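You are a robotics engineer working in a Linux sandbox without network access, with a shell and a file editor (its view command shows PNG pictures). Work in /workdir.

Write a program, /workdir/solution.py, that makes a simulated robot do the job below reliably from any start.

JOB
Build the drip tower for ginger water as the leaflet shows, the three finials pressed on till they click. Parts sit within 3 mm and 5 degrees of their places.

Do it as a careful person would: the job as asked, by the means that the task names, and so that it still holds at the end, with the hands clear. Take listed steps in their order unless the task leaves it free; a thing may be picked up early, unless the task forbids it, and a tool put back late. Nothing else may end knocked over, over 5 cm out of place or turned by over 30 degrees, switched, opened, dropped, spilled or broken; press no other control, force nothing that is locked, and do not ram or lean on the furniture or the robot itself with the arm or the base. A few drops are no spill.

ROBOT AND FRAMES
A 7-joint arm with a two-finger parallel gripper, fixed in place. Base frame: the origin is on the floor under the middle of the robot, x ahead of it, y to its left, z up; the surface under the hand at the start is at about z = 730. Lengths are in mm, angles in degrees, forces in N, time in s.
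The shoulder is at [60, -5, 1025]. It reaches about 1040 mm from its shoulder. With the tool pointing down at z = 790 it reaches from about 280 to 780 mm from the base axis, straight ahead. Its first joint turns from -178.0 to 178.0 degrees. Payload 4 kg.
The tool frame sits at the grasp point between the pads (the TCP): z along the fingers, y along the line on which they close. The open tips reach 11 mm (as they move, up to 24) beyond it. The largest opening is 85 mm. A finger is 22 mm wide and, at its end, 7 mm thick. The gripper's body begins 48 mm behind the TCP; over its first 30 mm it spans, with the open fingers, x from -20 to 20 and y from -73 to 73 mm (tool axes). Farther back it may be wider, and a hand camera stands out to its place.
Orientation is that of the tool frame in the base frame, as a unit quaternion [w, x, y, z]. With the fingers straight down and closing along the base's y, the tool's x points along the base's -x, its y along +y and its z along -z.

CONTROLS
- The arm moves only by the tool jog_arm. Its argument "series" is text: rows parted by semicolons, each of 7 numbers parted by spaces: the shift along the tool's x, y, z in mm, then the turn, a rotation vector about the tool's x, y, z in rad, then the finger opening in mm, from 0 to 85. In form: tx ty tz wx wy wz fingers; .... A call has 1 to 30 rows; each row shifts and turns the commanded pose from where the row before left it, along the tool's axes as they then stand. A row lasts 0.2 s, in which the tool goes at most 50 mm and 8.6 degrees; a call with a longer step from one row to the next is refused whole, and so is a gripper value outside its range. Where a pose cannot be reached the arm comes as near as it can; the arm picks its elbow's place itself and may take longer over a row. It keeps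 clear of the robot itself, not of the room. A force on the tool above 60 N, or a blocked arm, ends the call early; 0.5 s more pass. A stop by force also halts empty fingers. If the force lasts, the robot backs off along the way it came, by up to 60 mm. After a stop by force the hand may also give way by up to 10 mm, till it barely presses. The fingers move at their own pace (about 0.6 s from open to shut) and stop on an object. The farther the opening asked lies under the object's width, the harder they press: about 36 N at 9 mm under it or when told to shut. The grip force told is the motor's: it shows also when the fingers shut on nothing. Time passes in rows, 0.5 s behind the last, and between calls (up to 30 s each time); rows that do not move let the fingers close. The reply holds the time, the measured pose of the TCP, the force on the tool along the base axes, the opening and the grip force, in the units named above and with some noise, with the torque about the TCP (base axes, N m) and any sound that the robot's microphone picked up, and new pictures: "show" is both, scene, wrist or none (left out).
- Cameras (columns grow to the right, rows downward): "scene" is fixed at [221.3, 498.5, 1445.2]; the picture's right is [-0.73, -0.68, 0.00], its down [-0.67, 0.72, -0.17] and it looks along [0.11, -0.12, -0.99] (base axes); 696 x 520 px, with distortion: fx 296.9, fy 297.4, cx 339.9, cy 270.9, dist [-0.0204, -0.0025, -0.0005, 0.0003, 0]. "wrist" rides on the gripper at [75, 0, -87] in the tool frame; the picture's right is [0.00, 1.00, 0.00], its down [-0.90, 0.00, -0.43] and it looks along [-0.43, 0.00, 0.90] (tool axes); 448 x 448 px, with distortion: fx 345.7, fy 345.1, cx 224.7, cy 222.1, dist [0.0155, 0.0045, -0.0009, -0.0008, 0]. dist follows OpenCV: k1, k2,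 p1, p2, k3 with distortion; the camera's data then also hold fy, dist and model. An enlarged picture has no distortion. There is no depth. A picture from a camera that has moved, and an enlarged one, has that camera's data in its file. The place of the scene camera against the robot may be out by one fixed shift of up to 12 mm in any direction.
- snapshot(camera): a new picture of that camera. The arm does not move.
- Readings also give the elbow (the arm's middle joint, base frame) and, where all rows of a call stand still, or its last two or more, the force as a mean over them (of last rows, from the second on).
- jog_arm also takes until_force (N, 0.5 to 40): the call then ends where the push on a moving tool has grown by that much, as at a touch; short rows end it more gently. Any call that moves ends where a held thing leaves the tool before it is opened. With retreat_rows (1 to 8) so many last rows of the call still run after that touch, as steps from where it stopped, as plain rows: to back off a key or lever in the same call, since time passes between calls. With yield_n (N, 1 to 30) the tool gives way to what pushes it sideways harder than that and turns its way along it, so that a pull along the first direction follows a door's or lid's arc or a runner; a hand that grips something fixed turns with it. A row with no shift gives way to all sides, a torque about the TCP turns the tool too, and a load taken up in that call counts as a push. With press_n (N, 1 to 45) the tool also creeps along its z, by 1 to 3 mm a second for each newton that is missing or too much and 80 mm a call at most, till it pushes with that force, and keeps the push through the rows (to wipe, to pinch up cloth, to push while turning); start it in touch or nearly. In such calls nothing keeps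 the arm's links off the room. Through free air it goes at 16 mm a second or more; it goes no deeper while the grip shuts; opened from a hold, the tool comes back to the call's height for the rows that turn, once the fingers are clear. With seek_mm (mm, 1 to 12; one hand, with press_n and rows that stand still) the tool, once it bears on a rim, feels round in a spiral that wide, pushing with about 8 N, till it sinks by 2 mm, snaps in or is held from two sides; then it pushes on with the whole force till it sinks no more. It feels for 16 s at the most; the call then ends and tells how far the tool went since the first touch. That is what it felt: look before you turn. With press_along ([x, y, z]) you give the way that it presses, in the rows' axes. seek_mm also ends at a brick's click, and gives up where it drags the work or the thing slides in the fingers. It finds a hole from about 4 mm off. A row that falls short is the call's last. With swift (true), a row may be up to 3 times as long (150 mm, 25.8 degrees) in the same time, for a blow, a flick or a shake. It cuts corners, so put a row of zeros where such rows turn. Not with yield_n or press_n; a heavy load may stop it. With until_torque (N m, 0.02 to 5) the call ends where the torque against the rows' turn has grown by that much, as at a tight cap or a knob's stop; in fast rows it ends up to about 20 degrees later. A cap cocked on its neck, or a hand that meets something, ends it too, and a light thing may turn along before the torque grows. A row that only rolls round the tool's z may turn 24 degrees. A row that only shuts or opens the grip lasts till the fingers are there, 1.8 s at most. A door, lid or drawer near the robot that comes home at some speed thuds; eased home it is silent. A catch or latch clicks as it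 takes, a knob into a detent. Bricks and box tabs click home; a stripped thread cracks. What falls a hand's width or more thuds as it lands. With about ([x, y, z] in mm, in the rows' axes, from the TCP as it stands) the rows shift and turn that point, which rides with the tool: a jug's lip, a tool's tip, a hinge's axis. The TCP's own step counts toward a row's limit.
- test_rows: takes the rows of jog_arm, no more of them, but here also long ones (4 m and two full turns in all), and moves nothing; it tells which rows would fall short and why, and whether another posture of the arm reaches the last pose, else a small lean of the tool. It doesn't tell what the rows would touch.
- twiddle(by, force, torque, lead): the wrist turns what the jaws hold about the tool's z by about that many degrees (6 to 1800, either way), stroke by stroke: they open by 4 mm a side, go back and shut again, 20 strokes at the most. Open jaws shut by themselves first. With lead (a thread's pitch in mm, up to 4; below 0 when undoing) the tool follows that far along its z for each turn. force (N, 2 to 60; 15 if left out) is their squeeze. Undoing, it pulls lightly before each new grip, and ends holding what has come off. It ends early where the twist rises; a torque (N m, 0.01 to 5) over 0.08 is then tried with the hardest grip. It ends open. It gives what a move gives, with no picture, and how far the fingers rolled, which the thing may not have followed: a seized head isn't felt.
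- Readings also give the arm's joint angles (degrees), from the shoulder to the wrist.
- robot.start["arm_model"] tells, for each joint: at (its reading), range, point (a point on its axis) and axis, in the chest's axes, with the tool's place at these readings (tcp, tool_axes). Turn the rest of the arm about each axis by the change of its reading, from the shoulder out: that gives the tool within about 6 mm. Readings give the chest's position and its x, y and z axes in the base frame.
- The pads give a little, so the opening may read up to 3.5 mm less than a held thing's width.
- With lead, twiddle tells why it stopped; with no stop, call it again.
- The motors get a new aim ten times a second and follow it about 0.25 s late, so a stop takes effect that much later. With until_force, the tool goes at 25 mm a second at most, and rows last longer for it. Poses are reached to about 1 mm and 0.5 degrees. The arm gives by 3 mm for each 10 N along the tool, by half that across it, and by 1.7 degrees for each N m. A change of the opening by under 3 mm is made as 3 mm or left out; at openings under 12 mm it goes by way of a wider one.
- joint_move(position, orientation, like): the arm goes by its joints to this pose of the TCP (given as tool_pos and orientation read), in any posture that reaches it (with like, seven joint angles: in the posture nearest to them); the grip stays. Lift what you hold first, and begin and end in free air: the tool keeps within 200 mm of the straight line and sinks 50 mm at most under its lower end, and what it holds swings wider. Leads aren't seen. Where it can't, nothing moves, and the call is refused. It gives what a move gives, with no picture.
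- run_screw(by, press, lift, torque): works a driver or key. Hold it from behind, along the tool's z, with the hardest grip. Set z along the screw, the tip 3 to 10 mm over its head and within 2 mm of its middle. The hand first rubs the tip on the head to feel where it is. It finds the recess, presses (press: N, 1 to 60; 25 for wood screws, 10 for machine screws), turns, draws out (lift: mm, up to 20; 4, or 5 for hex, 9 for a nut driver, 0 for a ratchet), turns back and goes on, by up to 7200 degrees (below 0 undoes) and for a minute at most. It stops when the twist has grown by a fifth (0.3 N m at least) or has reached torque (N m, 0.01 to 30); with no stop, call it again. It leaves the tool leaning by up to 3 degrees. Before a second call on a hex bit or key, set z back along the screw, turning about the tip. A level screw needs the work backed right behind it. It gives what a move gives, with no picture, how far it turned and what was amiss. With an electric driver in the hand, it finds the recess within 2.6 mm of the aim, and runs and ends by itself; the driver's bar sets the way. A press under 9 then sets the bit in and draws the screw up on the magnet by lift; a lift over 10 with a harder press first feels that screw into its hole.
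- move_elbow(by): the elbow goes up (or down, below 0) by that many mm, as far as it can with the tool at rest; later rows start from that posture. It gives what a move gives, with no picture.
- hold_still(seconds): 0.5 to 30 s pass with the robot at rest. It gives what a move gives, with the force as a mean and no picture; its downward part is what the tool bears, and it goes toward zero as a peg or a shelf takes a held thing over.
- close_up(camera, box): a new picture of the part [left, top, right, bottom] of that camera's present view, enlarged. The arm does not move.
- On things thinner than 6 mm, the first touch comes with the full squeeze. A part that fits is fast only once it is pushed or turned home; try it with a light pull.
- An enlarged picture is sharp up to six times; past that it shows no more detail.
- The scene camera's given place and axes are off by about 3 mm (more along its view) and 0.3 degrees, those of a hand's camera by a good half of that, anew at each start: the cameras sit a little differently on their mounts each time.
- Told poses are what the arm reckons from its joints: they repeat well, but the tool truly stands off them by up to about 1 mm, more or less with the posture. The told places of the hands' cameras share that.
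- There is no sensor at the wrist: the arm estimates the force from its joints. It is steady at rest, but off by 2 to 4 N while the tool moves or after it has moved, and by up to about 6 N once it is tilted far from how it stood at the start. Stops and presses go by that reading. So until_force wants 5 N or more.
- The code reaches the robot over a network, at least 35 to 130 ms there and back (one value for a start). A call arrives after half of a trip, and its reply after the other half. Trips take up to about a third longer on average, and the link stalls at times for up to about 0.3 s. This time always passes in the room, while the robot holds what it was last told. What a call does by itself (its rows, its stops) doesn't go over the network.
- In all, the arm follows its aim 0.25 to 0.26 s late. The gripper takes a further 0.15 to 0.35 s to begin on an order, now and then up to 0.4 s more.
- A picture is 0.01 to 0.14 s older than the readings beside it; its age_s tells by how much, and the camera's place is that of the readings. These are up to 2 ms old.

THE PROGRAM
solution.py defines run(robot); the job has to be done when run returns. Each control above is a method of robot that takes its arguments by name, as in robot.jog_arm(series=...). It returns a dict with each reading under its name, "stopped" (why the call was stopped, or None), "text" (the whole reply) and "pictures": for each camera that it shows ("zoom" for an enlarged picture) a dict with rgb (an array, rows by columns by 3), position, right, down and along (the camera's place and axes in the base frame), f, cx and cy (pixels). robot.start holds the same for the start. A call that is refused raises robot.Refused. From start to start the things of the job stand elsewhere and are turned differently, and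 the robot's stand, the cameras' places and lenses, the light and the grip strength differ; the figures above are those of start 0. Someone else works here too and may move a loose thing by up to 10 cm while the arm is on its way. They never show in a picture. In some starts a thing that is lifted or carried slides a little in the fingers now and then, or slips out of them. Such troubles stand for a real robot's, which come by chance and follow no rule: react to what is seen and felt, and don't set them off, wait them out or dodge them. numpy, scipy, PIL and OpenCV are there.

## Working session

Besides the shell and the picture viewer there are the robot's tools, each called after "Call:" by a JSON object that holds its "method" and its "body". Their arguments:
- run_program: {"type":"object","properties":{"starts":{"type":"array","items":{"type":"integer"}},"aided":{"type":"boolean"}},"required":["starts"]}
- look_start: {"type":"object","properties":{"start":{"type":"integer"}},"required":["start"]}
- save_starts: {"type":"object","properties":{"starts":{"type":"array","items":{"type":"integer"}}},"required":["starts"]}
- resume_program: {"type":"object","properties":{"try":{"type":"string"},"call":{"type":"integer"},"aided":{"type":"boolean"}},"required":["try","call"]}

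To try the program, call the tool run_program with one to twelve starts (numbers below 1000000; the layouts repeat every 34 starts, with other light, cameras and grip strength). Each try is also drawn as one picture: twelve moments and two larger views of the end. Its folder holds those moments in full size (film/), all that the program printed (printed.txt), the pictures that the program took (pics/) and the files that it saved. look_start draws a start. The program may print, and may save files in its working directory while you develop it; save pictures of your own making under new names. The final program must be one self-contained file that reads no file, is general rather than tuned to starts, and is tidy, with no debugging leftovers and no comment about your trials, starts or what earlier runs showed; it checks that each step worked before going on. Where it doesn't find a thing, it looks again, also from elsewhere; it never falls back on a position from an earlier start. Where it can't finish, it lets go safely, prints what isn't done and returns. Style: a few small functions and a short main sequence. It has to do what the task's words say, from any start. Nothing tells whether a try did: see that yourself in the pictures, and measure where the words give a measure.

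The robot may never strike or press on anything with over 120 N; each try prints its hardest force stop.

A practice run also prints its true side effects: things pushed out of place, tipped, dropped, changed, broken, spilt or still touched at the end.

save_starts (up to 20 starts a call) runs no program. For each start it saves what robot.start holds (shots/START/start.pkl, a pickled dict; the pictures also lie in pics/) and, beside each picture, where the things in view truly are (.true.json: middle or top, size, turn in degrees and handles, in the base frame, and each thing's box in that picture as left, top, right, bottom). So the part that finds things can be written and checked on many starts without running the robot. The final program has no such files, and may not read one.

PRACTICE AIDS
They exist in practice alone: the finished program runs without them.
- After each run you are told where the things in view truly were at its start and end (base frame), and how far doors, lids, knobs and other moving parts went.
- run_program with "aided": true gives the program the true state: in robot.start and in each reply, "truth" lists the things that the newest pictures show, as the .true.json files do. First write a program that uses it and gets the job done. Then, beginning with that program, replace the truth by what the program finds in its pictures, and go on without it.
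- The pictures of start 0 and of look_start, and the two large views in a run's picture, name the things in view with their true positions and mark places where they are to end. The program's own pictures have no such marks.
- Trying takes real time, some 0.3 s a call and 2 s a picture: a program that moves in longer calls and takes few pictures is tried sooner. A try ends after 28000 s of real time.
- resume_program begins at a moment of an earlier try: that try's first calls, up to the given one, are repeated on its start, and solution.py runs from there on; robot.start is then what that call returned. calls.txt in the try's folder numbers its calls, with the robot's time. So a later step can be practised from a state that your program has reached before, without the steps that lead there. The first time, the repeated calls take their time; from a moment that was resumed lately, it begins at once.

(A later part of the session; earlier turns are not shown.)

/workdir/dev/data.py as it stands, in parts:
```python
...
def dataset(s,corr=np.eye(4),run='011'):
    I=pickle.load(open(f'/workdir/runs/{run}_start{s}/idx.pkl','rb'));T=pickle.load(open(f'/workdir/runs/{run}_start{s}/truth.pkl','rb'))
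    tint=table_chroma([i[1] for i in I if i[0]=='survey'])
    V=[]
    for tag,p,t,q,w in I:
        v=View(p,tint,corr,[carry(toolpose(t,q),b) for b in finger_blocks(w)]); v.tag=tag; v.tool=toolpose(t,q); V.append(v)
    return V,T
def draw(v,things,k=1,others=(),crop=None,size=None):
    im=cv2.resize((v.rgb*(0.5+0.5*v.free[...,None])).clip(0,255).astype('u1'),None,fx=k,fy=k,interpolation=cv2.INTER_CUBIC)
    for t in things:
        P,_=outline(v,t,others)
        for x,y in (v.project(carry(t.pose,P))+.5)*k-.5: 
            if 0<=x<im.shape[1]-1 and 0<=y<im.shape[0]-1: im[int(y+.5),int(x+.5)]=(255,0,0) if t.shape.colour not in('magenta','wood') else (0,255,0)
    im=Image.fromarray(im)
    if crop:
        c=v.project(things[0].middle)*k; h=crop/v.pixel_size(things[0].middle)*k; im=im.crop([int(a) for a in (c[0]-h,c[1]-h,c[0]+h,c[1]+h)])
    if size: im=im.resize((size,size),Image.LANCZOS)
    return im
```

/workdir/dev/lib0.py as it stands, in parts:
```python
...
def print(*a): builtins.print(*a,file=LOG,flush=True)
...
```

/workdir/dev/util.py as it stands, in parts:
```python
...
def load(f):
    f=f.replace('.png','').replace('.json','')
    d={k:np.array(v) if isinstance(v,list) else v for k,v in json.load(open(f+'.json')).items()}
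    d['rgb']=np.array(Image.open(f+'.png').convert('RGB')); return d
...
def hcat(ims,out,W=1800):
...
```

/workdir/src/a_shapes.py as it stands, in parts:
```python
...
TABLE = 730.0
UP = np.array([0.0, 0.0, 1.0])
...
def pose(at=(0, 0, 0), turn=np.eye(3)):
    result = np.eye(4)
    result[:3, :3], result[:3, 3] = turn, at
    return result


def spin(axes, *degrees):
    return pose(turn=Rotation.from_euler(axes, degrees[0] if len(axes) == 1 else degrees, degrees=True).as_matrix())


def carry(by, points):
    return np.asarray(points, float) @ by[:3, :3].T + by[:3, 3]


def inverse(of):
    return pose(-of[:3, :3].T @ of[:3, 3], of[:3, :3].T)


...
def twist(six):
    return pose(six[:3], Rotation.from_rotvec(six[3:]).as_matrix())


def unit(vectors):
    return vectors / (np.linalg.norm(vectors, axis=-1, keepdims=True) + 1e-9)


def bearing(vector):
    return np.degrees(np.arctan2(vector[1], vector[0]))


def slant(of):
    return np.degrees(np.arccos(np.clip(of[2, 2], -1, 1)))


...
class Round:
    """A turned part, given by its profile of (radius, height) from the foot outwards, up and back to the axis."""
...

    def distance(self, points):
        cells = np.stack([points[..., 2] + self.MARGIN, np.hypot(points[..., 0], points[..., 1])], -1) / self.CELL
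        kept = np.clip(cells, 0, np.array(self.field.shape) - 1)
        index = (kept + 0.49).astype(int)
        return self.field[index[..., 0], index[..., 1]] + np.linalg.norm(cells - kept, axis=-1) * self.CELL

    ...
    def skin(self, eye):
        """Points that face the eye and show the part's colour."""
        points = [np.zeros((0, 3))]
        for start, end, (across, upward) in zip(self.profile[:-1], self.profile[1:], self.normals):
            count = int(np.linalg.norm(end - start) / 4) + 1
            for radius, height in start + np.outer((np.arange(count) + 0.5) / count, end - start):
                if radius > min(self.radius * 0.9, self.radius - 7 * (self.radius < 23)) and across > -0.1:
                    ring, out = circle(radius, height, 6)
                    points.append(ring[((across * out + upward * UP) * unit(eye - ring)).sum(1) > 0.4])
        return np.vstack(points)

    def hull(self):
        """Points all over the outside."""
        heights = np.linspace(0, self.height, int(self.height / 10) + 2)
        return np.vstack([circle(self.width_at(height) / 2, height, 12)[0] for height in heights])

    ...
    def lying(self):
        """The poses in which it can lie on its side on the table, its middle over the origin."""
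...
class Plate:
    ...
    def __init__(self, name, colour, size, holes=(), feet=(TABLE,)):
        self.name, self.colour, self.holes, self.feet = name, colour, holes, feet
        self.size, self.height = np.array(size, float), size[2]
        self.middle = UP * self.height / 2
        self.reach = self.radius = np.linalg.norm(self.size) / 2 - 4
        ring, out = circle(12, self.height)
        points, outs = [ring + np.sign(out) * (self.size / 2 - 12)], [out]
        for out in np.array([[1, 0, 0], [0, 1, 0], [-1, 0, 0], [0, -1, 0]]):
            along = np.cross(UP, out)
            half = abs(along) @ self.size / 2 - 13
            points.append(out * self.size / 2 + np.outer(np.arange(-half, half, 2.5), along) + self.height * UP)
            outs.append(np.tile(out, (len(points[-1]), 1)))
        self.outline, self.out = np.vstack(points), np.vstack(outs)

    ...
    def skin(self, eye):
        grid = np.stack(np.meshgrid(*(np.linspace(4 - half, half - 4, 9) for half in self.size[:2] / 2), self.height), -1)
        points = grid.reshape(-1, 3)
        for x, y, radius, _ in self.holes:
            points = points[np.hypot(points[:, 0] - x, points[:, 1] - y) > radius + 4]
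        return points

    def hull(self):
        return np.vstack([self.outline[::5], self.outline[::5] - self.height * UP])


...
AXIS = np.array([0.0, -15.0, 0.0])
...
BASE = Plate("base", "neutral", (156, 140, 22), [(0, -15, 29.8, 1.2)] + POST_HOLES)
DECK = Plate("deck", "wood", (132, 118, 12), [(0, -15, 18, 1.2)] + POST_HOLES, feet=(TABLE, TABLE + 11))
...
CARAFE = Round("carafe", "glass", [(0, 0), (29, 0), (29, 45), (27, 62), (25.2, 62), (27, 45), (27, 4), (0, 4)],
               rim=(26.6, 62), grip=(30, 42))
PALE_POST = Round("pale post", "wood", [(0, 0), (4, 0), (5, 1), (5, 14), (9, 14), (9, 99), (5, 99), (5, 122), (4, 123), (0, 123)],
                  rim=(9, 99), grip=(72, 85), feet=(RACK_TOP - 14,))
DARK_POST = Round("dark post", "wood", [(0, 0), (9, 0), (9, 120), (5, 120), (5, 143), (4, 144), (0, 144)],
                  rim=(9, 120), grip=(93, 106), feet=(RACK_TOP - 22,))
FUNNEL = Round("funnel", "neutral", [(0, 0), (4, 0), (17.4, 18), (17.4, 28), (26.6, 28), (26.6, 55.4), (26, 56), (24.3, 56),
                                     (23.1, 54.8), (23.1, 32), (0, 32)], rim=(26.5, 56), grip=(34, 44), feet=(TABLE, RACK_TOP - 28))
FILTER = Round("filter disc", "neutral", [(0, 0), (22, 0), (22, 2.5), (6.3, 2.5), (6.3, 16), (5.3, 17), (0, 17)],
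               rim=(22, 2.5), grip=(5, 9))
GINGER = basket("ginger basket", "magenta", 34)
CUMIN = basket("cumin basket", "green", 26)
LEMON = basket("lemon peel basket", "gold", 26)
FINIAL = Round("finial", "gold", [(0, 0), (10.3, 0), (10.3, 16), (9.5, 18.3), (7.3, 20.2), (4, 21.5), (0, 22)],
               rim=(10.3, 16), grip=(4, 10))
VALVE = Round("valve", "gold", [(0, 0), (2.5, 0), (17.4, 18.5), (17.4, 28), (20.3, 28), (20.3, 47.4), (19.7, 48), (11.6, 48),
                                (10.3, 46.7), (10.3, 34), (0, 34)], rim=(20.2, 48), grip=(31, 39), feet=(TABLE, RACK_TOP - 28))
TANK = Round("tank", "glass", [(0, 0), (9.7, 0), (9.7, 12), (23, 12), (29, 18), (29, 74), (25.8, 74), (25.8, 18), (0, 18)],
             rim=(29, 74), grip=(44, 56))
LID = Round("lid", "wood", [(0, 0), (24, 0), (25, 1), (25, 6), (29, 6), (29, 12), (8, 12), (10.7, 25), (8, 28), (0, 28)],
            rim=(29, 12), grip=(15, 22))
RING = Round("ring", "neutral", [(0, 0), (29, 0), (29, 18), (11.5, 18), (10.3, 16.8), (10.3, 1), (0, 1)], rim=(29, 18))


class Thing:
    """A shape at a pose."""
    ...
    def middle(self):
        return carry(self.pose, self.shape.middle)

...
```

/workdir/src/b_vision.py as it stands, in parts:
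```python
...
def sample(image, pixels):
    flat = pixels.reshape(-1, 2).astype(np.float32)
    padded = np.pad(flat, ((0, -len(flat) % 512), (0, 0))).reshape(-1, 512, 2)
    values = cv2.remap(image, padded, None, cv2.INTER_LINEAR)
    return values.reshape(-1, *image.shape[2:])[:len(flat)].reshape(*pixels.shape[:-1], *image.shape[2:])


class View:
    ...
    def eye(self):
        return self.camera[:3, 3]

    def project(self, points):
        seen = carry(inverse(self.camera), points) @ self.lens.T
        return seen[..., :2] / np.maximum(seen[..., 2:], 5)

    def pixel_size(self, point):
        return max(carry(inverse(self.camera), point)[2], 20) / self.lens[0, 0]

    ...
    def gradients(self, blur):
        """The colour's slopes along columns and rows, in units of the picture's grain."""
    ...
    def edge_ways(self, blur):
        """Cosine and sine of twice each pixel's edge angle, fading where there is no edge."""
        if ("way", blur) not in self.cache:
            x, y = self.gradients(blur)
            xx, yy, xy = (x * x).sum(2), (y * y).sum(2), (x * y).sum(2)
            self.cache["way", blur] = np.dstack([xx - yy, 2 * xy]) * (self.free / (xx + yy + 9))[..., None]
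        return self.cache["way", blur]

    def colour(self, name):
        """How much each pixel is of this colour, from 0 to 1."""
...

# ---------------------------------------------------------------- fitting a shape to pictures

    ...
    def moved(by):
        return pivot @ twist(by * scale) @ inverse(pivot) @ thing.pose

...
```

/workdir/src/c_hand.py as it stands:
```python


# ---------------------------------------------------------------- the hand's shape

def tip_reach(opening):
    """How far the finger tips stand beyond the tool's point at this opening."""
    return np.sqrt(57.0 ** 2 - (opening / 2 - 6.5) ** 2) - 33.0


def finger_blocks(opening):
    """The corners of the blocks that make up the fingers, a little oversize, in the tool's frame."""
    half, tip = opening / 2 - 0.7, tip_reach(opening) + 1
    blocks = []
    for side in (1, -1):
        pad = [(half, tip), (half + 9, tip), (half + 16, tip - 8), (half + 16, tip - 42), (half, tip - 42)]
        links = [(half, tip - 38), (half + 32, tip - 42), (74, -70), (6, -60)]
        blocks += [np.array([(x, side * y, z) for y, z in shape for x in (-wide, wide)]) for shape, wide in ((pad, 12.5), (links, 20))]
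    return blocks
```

View /workdir/v/a.png

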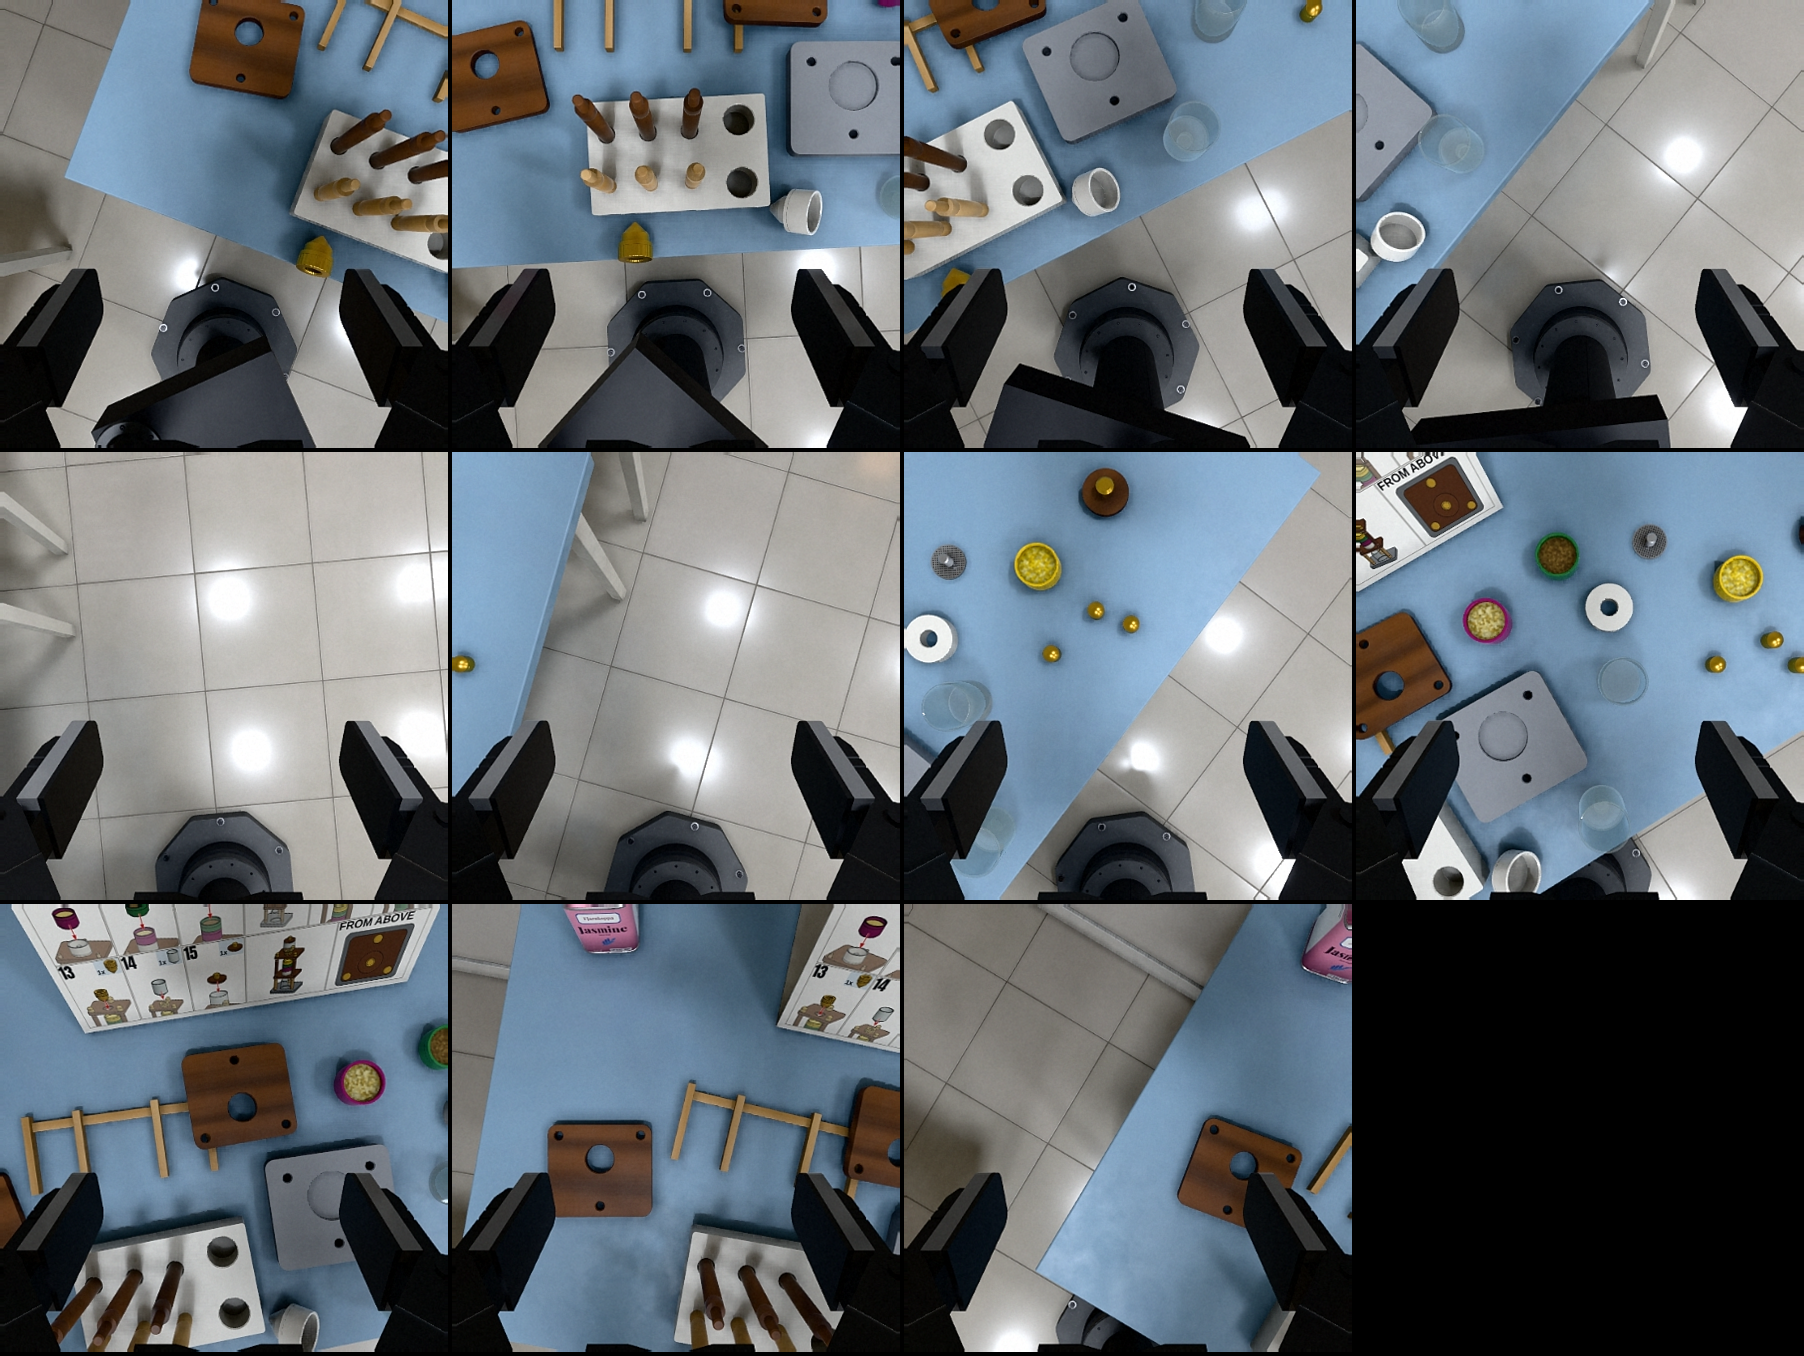

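```bash
cd /workdir; python3 - <<'E'
import json,glob
z=set();tin=[]
for s in range(34):
    for f in glob.glob(f'shots/{s}/pics/*scene.true.json'):
        T=json.load(open(f)); 
        if s==0: print(type(T), (T if isinstance(T,list) else T.keys()).__repr__()[:300])
        T=T if isinstance(T,list) else T['things']
        z|={t['foot_top_z'][0] for t in T if t['name']=='tower base'}
print(z)
E
python3 - <<'E'
s=open('/workdir/src/b_vision.py').read()
i=s.index('# ---------------------------------------------------------------- fitting a shape to pictures')
s=s[:i]+'''# ---------------------------------------------------------------- fitting shapes to pictures

RAY_STEPS = np.geomspace(2, 260, 50)


def in_sight(view, points, blockers):
    shown = sample(view.free, view.project(points)) > 0.99
    ways = unit(view.eye - points)
    for thing in blockers:
        near = shown & (np.linalg.norm(np.cross(thing.middle - points, ways), axis=1) < thing.shape.reach + 5)
        if thing.shape.colour != "glass" and near.any():
            shown[near] = thing.distance(points[near, None] + ways[near, None] * RAY_STEPS[:, None]).min(1) > -0.5
    return shown


def outline(view, things, others=()):
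    """The visible edge points of the things, and the edges' directions there."""
    edges = [(thing.pose, *thing.shape.edges(carry(inverse(thing.pose), view.eye))) for thing in things]
    points = np.vstack([carry(at, points) for at, points, _ in edges])
    directions = np.vstack([directions @ at[:3, :3].T for at, _, directions in edges])
    shown = in_sight(view, points, {*things, *others})
    return points[shown], directions[shown]


def across_edges(view, points, directions):
    pixels = view.project(points)
    return pixels, unit(view.project(points + 0.2 * directions) - pixels)[:, ::-1] * [1, -1]


def nearest_edges(view, pixels, normals, reach):
    """For each pixel, the offset along its normal to the likeliest edge within reach, and that edge's weight."""
    steps = np.linspace(-1, 1, 2 * int(min(reach * 2.5 + 2, 30)) + 1) * (reach * 2.5 + 1)
    spots = pixels[:, None] + normals[:, None] * steps[:, None]
    x, y = (sample(slope, spots) for slope in view.gradients(0.9))
    nx, ny = normals[:, :1, None], normals[:, 1:, None]
    over, along = ((x * nx + y * ny) ** 2).sum(2), ((x * ny - y * nx) ** 2).sum(2)
    before, peak, after = np.sqrt(over[:, :-2]), np.sqrt(over[:, 1:-1]), np.sqrt(over[:, 2:])
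    offsets = steps[1:-1] + (steps[1] - steps[0]) * (after - before) / (2 * np.maximum(2 * peak - before - after, 1e-6))
    clearness = np.maximum((over - 2 * along) / (over + 6), 0)[:, 1:-1] * (peak > before) * (peak >= after)
    weights = clearness * np.exp(-0.5 * (offsets / reach) ** 2)
    rows, best = np.arange(len(pixels)), (weights * peak ** 0.4).argmax(1)
    return np.where(weights[rows, best] > 0, offsets[rows, best], 0), weights[rows, best]


def refine(views, things, freedom, others=(), axes=np.eye(3), reach=2.0):
    """Draws the things' edges onto the pictures', all as one. freedom: how far they may shift and turn along the axes.

    Returns the move that does it and the share of the edges that the pictures then bear out.
    """
    scale = np.r_[freedom[:3], np.radians(freedom[3:])]
    pivot, change, support = pose(things[0].middle, axes), np.zeros(6), 0.0
    others = [thing for thing in others if thing not in things]

    def move(by):
        return pivot @ twist(by * scale) @ inverse(pivot)

    for step, narrowing in enumerate((1, 1, 0.6, 0.4, 0.25, 0.15, 0.1, 0.1)):
        if step in (0, 3):
            drawn = move(change)
            outlines = [(view, *outline(view, [thing.moved(drawn) for thing in things], others)) for view in views]
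        since, *nudged = (move(change + 0.01 * row) @ inverse(drawn) for row in np.eye(7, 6, -1))
        matrix, vector, found = np.eye(6), -change, []
        for view, points, directions in outlines:
            if len(points) >= 8:
                size = view.pixel_size(things[0].middle)
                spread = max(reach * narrowing / size, 0.35 / size, 0.9)
                pixels, normals = across_edges(view, carry(since, points), directions @ since[:3, :3].T)
                offsets, weights = nearest_edges(view, pixels, normals, spread)
                slopes = np.stack([((view.project(carry(by, points)) - pixels) * normals).sum(1) / 0.01 for by in nudged])
                weighted = slopes * weights / (2 * spread) ** 2
                matrix, vector, found = matrix + weighted @ slopes.T, vector + weighted @ offsets, found + list(weights)
        change, support = change + np.linalg.solve(matrix, vector), sum(found) / max(len(found), 30)
    return move(change), support


def slide(views, things, span, others=(), axes=np.eye(3)[:2]):
    """Tries the things at every shift within span along two axes; returns the best move and how well the edges agree there."""
    step = max(0.6, span / 25, 1.1 * min(view.pixel_size(things[0].middle) for view in views))
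    line = np.arange(-int(span / step), int(span / step) + 1) * step
    shifts = np.stack(np.meshgrid(line, line), -1).reshape(-1, 2) @ axes
    total, count = np.zeros(len(shifts)), 0
    for view in views:
        points, directions = outline(view, things, others)
        points, directions = (values[::len(points) // 150 + 1] for values in (points, directions))
        if len(points):
            x, y = across_edges(view, points, directions)[1].T
            blur = 1.0 if view.pixel_size(things[0].middle) > 0.33 else 2.0
            ways = sample(view.edge_ways(blur), view.project(points[:, None] + shifts))
            total, count = total + np.einsum("psc,cp->s", ways, [x * x - y * y, 2 * x * y]), count + len(points)
    return pose(shifts[total.argmax()]), total.max() / max(count, 30)


def colour_share(views, thing, others=()):
    shares = []
    for view in views:
        points = carry(thing.pose, thing.shape.skin(carry(inverse(thing.pose), view.eye)))
        shares += list(sample(view.colour(thing.shape.colour), view.project(points))[in_sight(view, points, {thing, *others})])
    return np.mean(shares) if shares else 0.0
'''
s=s.replace("padded = np.pad(flat, ((0, -len(flat) % 512), (0, 0)))","padded = np.pad(flat, ((0, 512 - len(flat) % 512), (0, 0)))")
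open('/workdir/src/b_vision.py','w').write(s)
s=open('/workdir/src/a_shapes.py').read()
s=s.replace('''    def distance(self, points):
        return self.shape.distance(carry(inverse(self.pose), points))''','''    def moved(self, by):
        return Thing(self.shape, by @ self.pose)

    def distance(self, points):
        return self.shape.distance(carry(inverse(self.pose), points))''')
open('/workdir/src/a_shapes.py','w').write(s)
s=open('/workdir/dev/data.py').read()
s=s.replace("P,_=outline(v,t,others)","P,_=outline(v,[t],others)").replace("v.project(carry(t.pose,P))","v.project(P)")
open('/workdir/dev/data.py','w').write(s)
E
cat > dev/t3.py <<'E'
from data import *
np.set_printoptions(precision=2,suppress=True,linewidth=170)
N={s.name:s for s in (PALE_POST,DARK_POST,GINGER,LEMON,CARAFE)}; N.update({'drip funnel':FUNNEL,'filter disc':FILTER,'drip valve':VALVE})
ims=[]
for s in (1,16):
    V,T=dataset(s,pickle.load(open(f'corr{s}.pkl','rb')))
    for v in V:
        if v.tag in N:
            t=[t for t in T if t['name']==v.tag][0]
            th=Thing(N[v.tag],pose([*t['centre'][:2],t['foot_top_z'][0]]))
            m,sc=slide([v],[th],6); th=th.moved(m)
            m,su=refine([v],[th],[3,3,.01,.01,.01,.01]); th=th.moved(m)
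            print(s,v.tag,th.middle-t['centre'],'%.2f %.2f col %.2f'%(sc,su,colour_share([v],th)),v.rgb.shape)
            ims.append(draw(v,[th],1,size=450))
hcat(ims,'/workdir/v/a.png',1820)
E
rm v/a.png; cd dev; python3 t3.py
```

```text
<class 'dict'> dict_keys(['time_s', 'things'])
{730.0}
1 pale post [ 0.39 -1.17  0.5 ] 0.81 0.81 col 1.00 (448, 448, 3)
1 dark post [ 0.62 -0.15  0.  ] 0.81 0.84 col 0.86 (448, 448, 3)
1 ginger basket [-0.5  -0.38  0.  ] 0.88 0.54 col 1.00 (448, 448, 3)
1 lemon peel basket [-0.86 -0.37  0.  ] 0.88 0.52 col 1.00 (448, 448, 3)
1 carafe [ 0.42 -1.43  0.  ] 0.70 0.65 col 1.00 (448, 448, 3)
1 drip funnel [-0.27 -1.81  0.  ] 0.84 0.48 col 1.00 (448, 448, 3)
1 filter disc [ 0.5 -0.9  0.5] 0.85 0.61 col 0.89 (448, 448, 3)
1 drip valve [ 0.24 -0.84  0.  ] 0.70 0.33 col 1.00 (448, 448, 3)
16 pale post [1.2  0.08 0.5 ] 0.81 0.80 col 0.98 (448, 448, 3)
16 dark post [ 0.68 -0.39  0.  ] 0.79 0.76 col 0.97 (448, 448, 3)
16 ginger basket [1.51 0.59 0.  ] 0.84 0.49 col 1.00 (448, 448, 3)
16 lemon peel basket [ 0.61 -0.07  0.  ] 0.80 0.44 col 1.00 (448, 448, 3)
16 carafe [0.28 0.   0.  ] 0.59 0.42 col 0.00 (448, 448, 3)
16 drip funnel [ 1.46 -0.76  0.  ] 0.84 0.48 col 1.00 (448, 448, 3)
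16 filter disc [0.71 0.31 0.5 ] 0.82 0.53 col 0.92 (448, 448, 3)
16 drip valve [0.19 0.53 0.  ] 0.73 0.36 col 0.64 (448, 448, 3)
```

View /workdir/v/a.png

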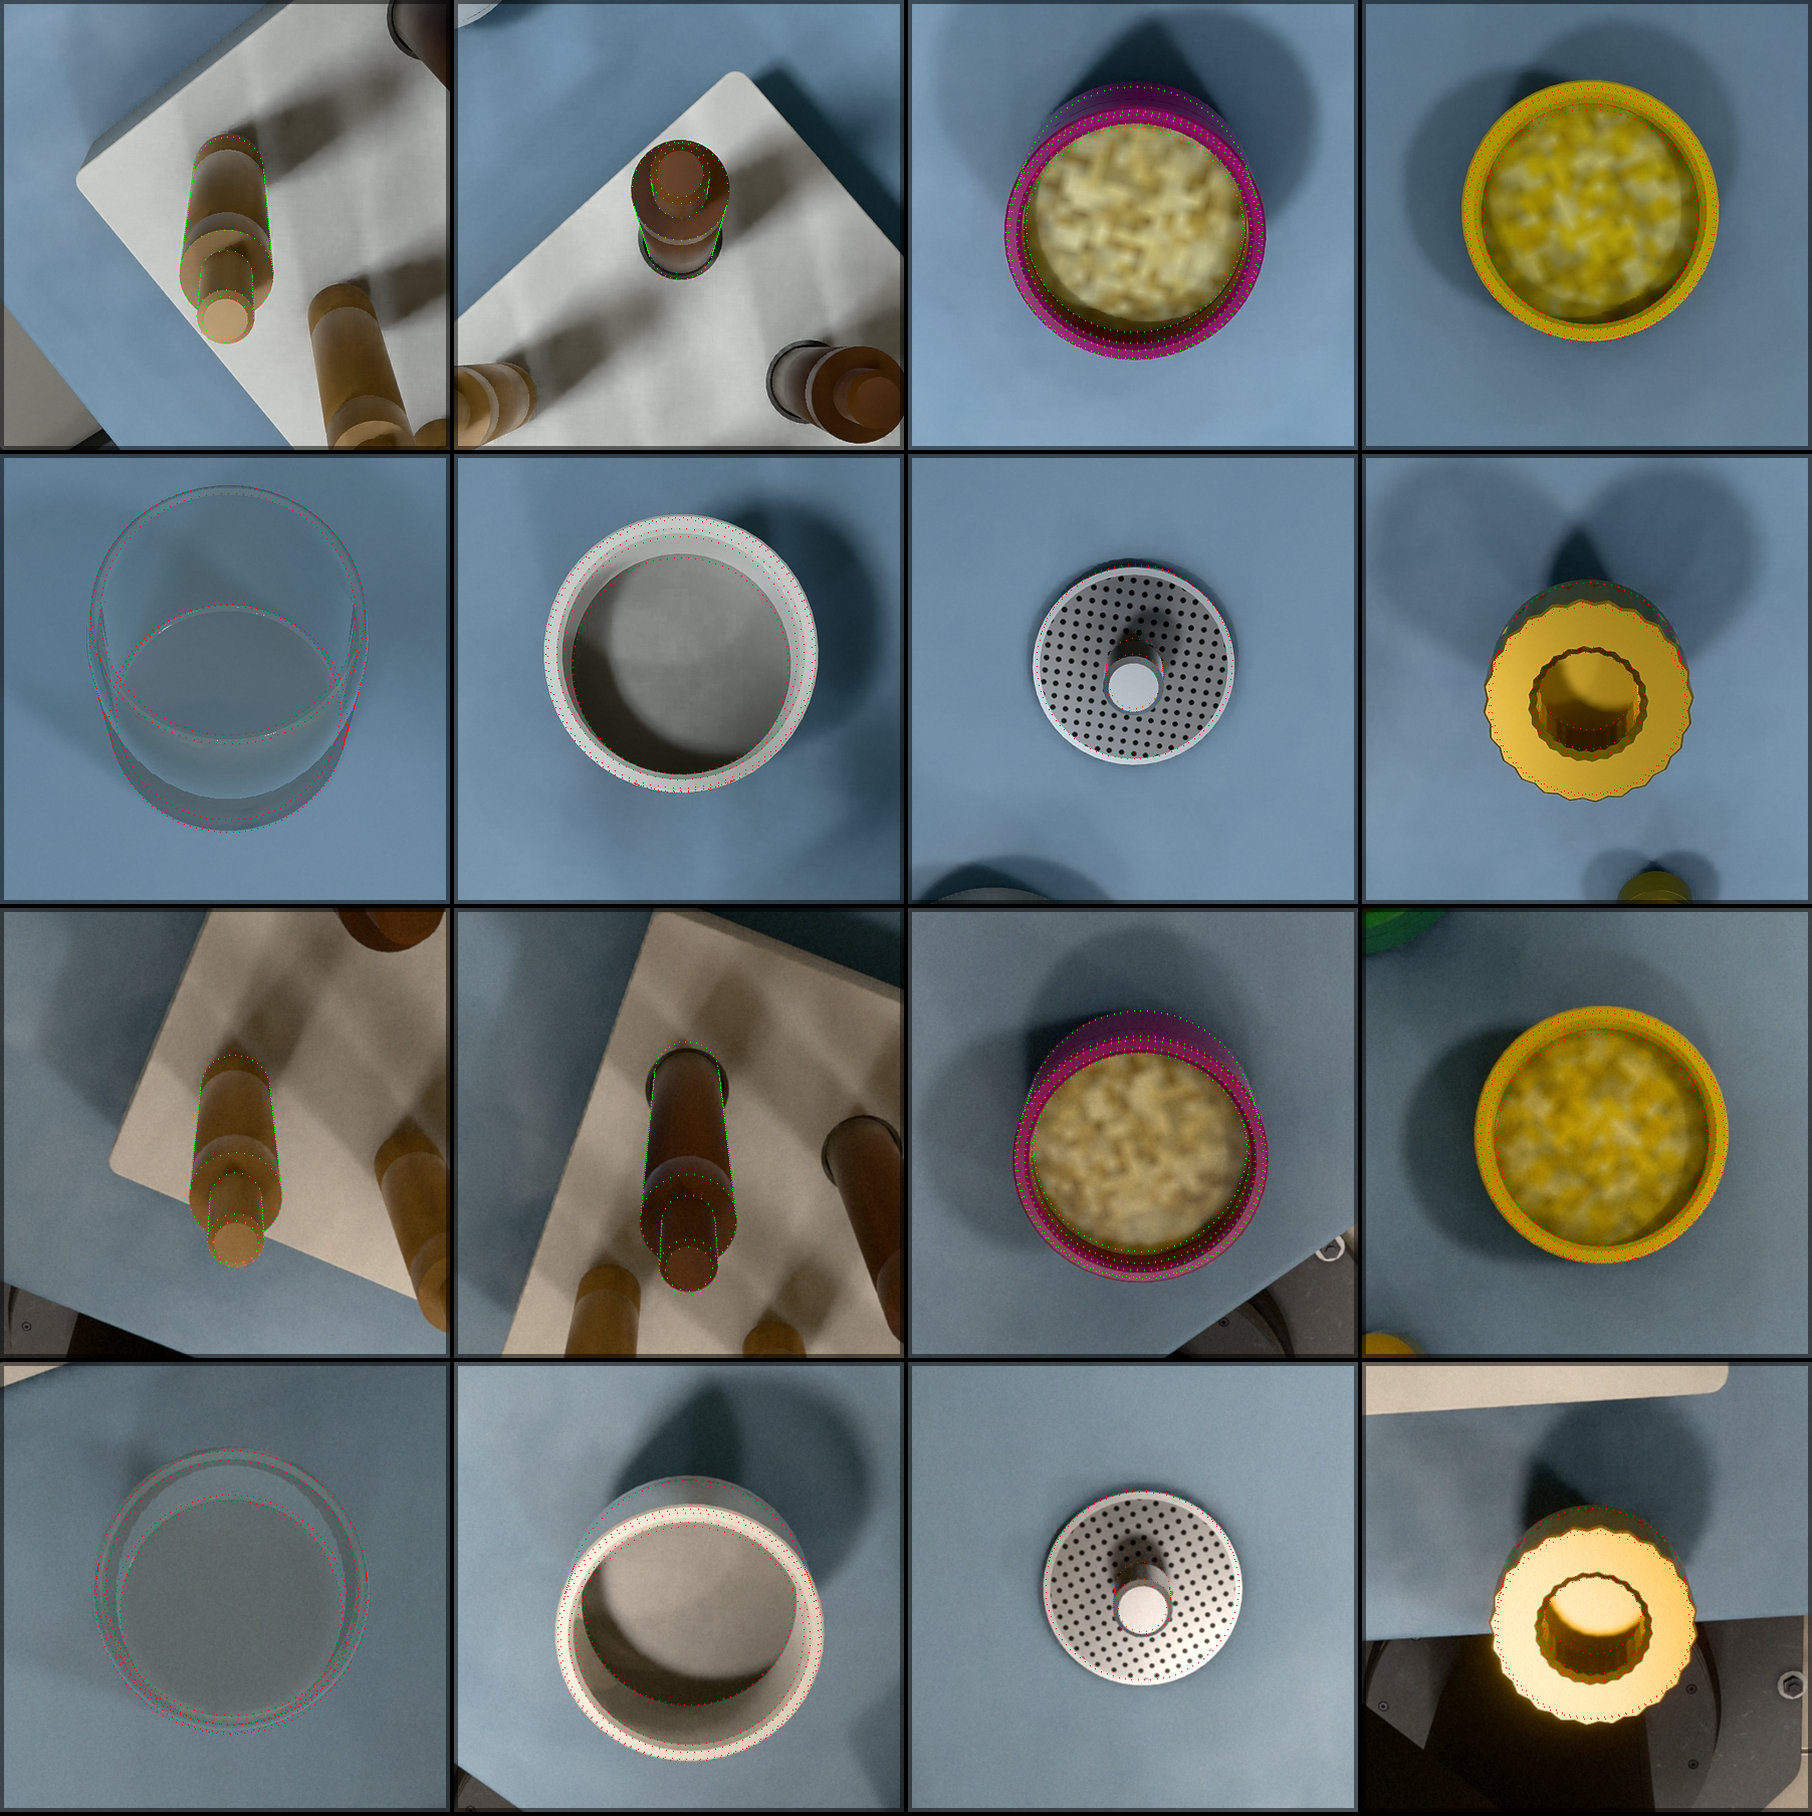

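```bash
cd /workdir; sed -i 's/min(self.radius \* 0.9, self.radius - 7 \* (self.radius < 23))/min(self.radius * 0.85, self.radius - 7 * (self.radius < 23))/' src/a_shapes.py
python3 - <<'E'
s=open('/workdir/src/a_shapes.py').read()
s=s.replace('''        self.reach = self.radius = np.linalg.norm(self.size) / 2 - 4
''','''        self.reach = self.radius = np.linalg.norm(self.size) / 2 - 4
        self.rim = (holes[0][2] + 0.6, self.height) if holes else None
''')
s=s.replace('''RING = Round("ring", "neutral", [(0, 0), (29, 0), (29, 18), (11.5, 18), (10.3, 16.8), (10.3, 1), (0, 1)], rim=(29, 18))
''','''RING = Round("ring", "neutral", [(0, 0), (29, 0), (29, 18), (11.5, 18), (10.3, 16.8), (10.3, 1), (0, 1)], rim=(29, 18))
STOCK = {BASE: 1, DECK: 2, DARK_POST: 3, PALE_POST: 3, GINGER: 1, CUMIN: 1, LEMON: 1, LID: 1, FUNNEL: 1, VALVE: 1, FILTER: 1,
         FINIAL: 3, TANK: 1, CARAFE: 1, RING: 1}
''')
s=s.replace('''             rim=(29, 74), grip=(44, 56))''','''             rim=(29, 74), grip=(44, 56), feet=(TABLE, TABLE + 6))''')
open('/workdir/src/a_shapes.py','w').write(s)
E
cat > src/c_find.py <<'E'


# ---------------------------------------------------------------- finding things

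class Chart:
    """A level grid on which the pictures are laid over one another."""

    def __init__(self, views, middle, span, cell=2.0):
        line = np.arange(-span, span + 1, cell)
        self.views, self.cell = views, cell
        self.places = np.stack(np.meshgrid(middle[0] + line, middle[1] + line, 0), -1)[:, :, 0]
        self.table = self.colour("table", TABLE)[0]

    def laid(self, height, layer):
        """The mean over the pictures of a layer as it shows at this height, and how many pictures show each cell."""
        total, count = 0, 0
        for view in self.views:
            plane = view.lens @ inverse(view.camera)[:3] @ np.c_[np.eye(4, 2) * self.cell, [*self.places[0, 0, :2], height, 1]]
            values, free = (cv2.warpPerspective(image, plane, self.places.shape[1::-1], flags=cv2.INTER_LINEAR | cv2.WARP_INVERSE_MAP)
                            for image in (layer(view), view.free))
            total, count = total + np.atleast_3d(values), count + free
        return np.squeeze(total / np.maximum(count, 1)[..., None]), count

    def colour(self, name, height):
        return self.laid(height, lambda view: view.colour(name))

    def round_mean(self, image, inner, outer, weight=np.ones_like):
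        line = np.arange(-int(outer / self.cell), int(outer / self.cell) + 1) * self.cell
        x, y = np.meshgrid(line, line)
        band = np.clip(np.minimum(np.hypot(x, y) - inner, outer - np.hypot(x, y)) / self.cell, 0, 1)
        return cv2.filter2D(image, -1, band * weight(2 * np.arctan2(y, x)) / band.sum())

    def peaks(self, score, count, known, height):
        """The highest peaks of a score that lie on the table and in no known thing."""
        rows, columns = np.nonzero((score == maximum_filter(score, 9)) & (score > 0.3 * score.max()))
        spots = self.places[rows, columns] + height * UP
        kept = self.round_mean(self.table, 30, 130)[rows, columns] > 0.12
        for thing in known:
            kept &= thing.distance(spots) > 2
        return spots[kept][np.argsort(-score[rows, columns][kept])[:count]] - height * UP

    def rims(self, shape, foot, count, known):
        """Where a circle like the shape's rim shows, in its colour."""
        radius, height = shape.rim

        def ways(view):
            cosine, sine = np.cos(np.radians(2 * bearing(view.camera[:, 0]))), np.sin(np.radians(2 * bearing(view.camera[:, 0])))
            return view.edge_ways(1.0) @ np.float32([[cosine, sine], [sine, -cosine]])

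        edges, band = self.laid(foot + height, ways)[0], (radius - self.cell, radius + self.cell)
        score = self.round_mean(edges[..., 0], *band, np.cos) + self.round_mean(edges[..., 1], *band, np.sin)
        colour = maximum_filter(self.colour(shape.colour, foot + height)[0], 3)
        return self.peaks(score * self.round_mean(colour, *band), count, known, foot + height - 1) + foot * UP

    def blobs(self, shape, count, known):
        """Where a patch of the shape's colour shows against the table."""
        height, inner = TABLE + shape.radius * 0.8, min(shape.radius, shape.height / 2)
        colour = self.colour(shape.colour, height)[0]
        score = self.round_mean(colour * (1 - 0.7 * self.table), -2, inner) - self.round_mean(colour * (1 - self.table), 1.4 * inner + 4, 2 * inner + 8)
        return self.peaks(score, count, known, height)


def best_views(views, point, count=4):
    showing = [view for view in views if sample(view.free, view.project(point + 12 * np.eye(3))).min() > 0.99]
    return sorted(showing, key=lambda view: np.linalg.norm(view.eye - point))[:count]


def freedom_of(thing):
    """How far from a first guess a thing at rest may be, along and about the base axes."""
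    if thing.shape is DECK:
        return [4, 4, 4, 4, 4, 4]
    if isinstance(thing.shape, Plate):
        return [4, 4, 0.01, 0.01, 0.01, 3]
    return [3, 3, 0.01, 0.01, 0.01, 0.01] if slant(thing.pose) < 15 else [3, 3, 0.7, 1.5, 1.5, 8]


def best_fit(views, guesses, span, known):
    """The best of several guesses at one thing, drawn onto the pictures, and its score."""
    views = best_views(views, guesses[0].middle)
    if not views:
        return 0.0, guesses[0]
    slid = [(*slide(views, [guess], span, known), guess) for guess in guesses]
    move, _, thing = max(slid, key=lambda entry: entry[1])
    thing = thing.moved(move)
    for reach in (4, 2):
        thing = thing.moved(refine(views, [thing], freedom_of(thing), known, reach=reach)[0])
    return likeness(views, thing, known), thing


def likeness(views, thing, known):
    return slide(views, [thing], 0, known)[1] * min(1, 0.1 + 1.3 * colour_share(views, thing, known))


def standing_guesses(chart, shape, count, known):
    for foot in shape.feet:
        for spot in chart.rims(shape, foot, count, known):
            turns = [spin("z", yaw) @ pose(-AXIS) for yaw in range(0, 360, 6)] if isinstance(shape, Plate) else [pose()]
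            yield [Thing(shape, pose(spot) @ turn) for turn in turns], 3


def lying_guesses(chart, shape, count, known):
    for spot in chart.blobs(shape, count, known) if isinstance(shape, Round) else ():
        yield [Thing(shape, pose(spot) @ spin("z", yaw) @ rest) for rest in shape.lying() for yaw in range(0, 360, 15)], 14


def overlap(thing, other):
    return min(a.distance(carry(b.pose, np.vstack([b.shape.hull(), b.shape.middle]))).min() for a, b in ((thing, other), (other, thing))) < -4
E
cat > src/d_hand.py < src/c_hand.py; rm src/c_hand.py
cat > dev/t4.py <<'E'
from data import *
np.set_printoptions(precision=1,suppress=True,linewidth=170)
for s in map(int,sys.argv[1:]):
    V,T=dataset(s); S=[v for v in V if v.tag=='survey']
    t0=time.time()
    ch=Chart(S,(600,150),700); known=[]
    for shape,n in STOCK.items():
        t1=time.time()
        F=sorted((best_fit(S,g,sp,known) for g,sp in standing_guesses(ch,shape,n+2,known)),key=lambda e:-e[0])
        k=0;out=[]
        for sc,th in F:
            ov=any(overlap(th,o) for o in known)
            ok=not ov and k<n and sc>0.4
            if ok: known.append(th);k+=1
            d=min([(np.linalg.norm(th.middle-t['centre']),t['name']) for t in T])
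            out.append('%s%.2f%s'%('*' if ok else 'o' if ov else '',sc,'(%s %.0f)'%(d[1][:9],d[0]) if d[0]<25 and (ok or not ov) else str(th.middle.round().astype(int)) if ok else ''))
        print(s,shape.name,' '.join(out[:n+3]),'%.1fs'%(time.time()-t1))
E
cd dev; python3 t4.py 16 19
```

```text
16 base *0.77(tower bas 2) 0.10 0.04 3.6s
16 deck *0.86(tower dec 3) *0.86(tower dec 3) 0.85(tower dec 2) 0.85(tower dec 2) o0.08 6.6s
16 dark post *0.69(dark post 2) *0.66(pale post 4) *0.64(dark post 2) 0.53(pale post 4) 0.04 0.4s
16 pale post *0.67(pale post 2) *0.63(pale post 3) 0.06 0.05 0.01 0.4s
16 ginger basket *0.91(ginger ba 1) 0.4s
16 cumin basket *0.93(cumin bas 1) 0.4s
16 lemon peel basket *0.88(lemon pee 1) o0.09 0.5s
16 lid *0.63[770 -88 744] 0.25 0.19 0.5s
16 funnel *0.92(drip funn 7) o0.90 o0.54 o0.40 0.9s
16 valve *0.84(drip valv 1) o0.82 o0.49 o0.42 1.0s
16 filter disc *0.78(filter di 3) 0.28 o0.00 0.4s
16 finial *0.95[381 118 741] *0.92[720 113 741] *0.88[595  26 741] 0.34 0.21 0.4s
16 tank o0.76 o0.75 o0.59 o0.36 0.9s
16 carafe o0.79 *0.42[763 -88 761] o0.35 0.5s
16 ring *0.71[637 123 739] o0.31 0.22 0.6s
19 base *0.81(tower bas 4) 0.25 0.05 2.9s
19 deck *0.92(tower dec 5) *0.92(tower dec 5) 0.91(tower dec 4) 0.10 0.08 4.3s
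19 dark post *0.72(dark post 3) *0.47(pale post 5) 0.10 0.05 0.00 0.5s
19 pale post *0.73(pale post 4) *0.66(pale post 4) 0.19 0.02 0.01 0.5s
19 ginger basket *0.94(ginger ba 5) 0.36 0.19 0.5s
19 cumin basket *0.95(cumin bas 5) 0.4s
19 lemon peel basket *0.88(lemon pee 5) o0.10 0.5s
19 lid *0.89[ 938 -103  744] 0.22 0.22 0.4s
19 funnel *0.68[772 145 764] 0.52 0.52 o0.25 0.9s
19 valve o0.62 o0.61 o0.38 o0.37 0.9s
19 filter disc *0.83(filter di 5) 0.57 0.38 0.4s
19 finial *0.96[ 767 -112  741] *0.90[743  -7 741] *0.88[789 -71 741] 0.34(drip valv 16) 0.23(drip valv 17) 0.4s
19 tank o0.77 *0.75[770 147 773] o0.35 o0.32 0.8s
19 carafe o0.54 o0.52 o0.45 0.4s
19 ring *0.47(drip funn 17) 0.39 o0.30 0.6s
```

```bash
cd /workdir/dev; cat > t2.py <<'E'
from data import *
s=int(sys.argv[1])
V,T=dataset(s)
S=[v for v in V if v.tag=='survey']
hcat([Image.fromarray(S[int(i)].rgb.clip(0,255).astype('u1')).resize((672,672),Image.LANCZOS) for i in sys.argv[2:]],'/workdir/v/a.png',1400)
E
rm ../v/a.png; python3 t2.py 16 7 8
```

```text
(no output)
```

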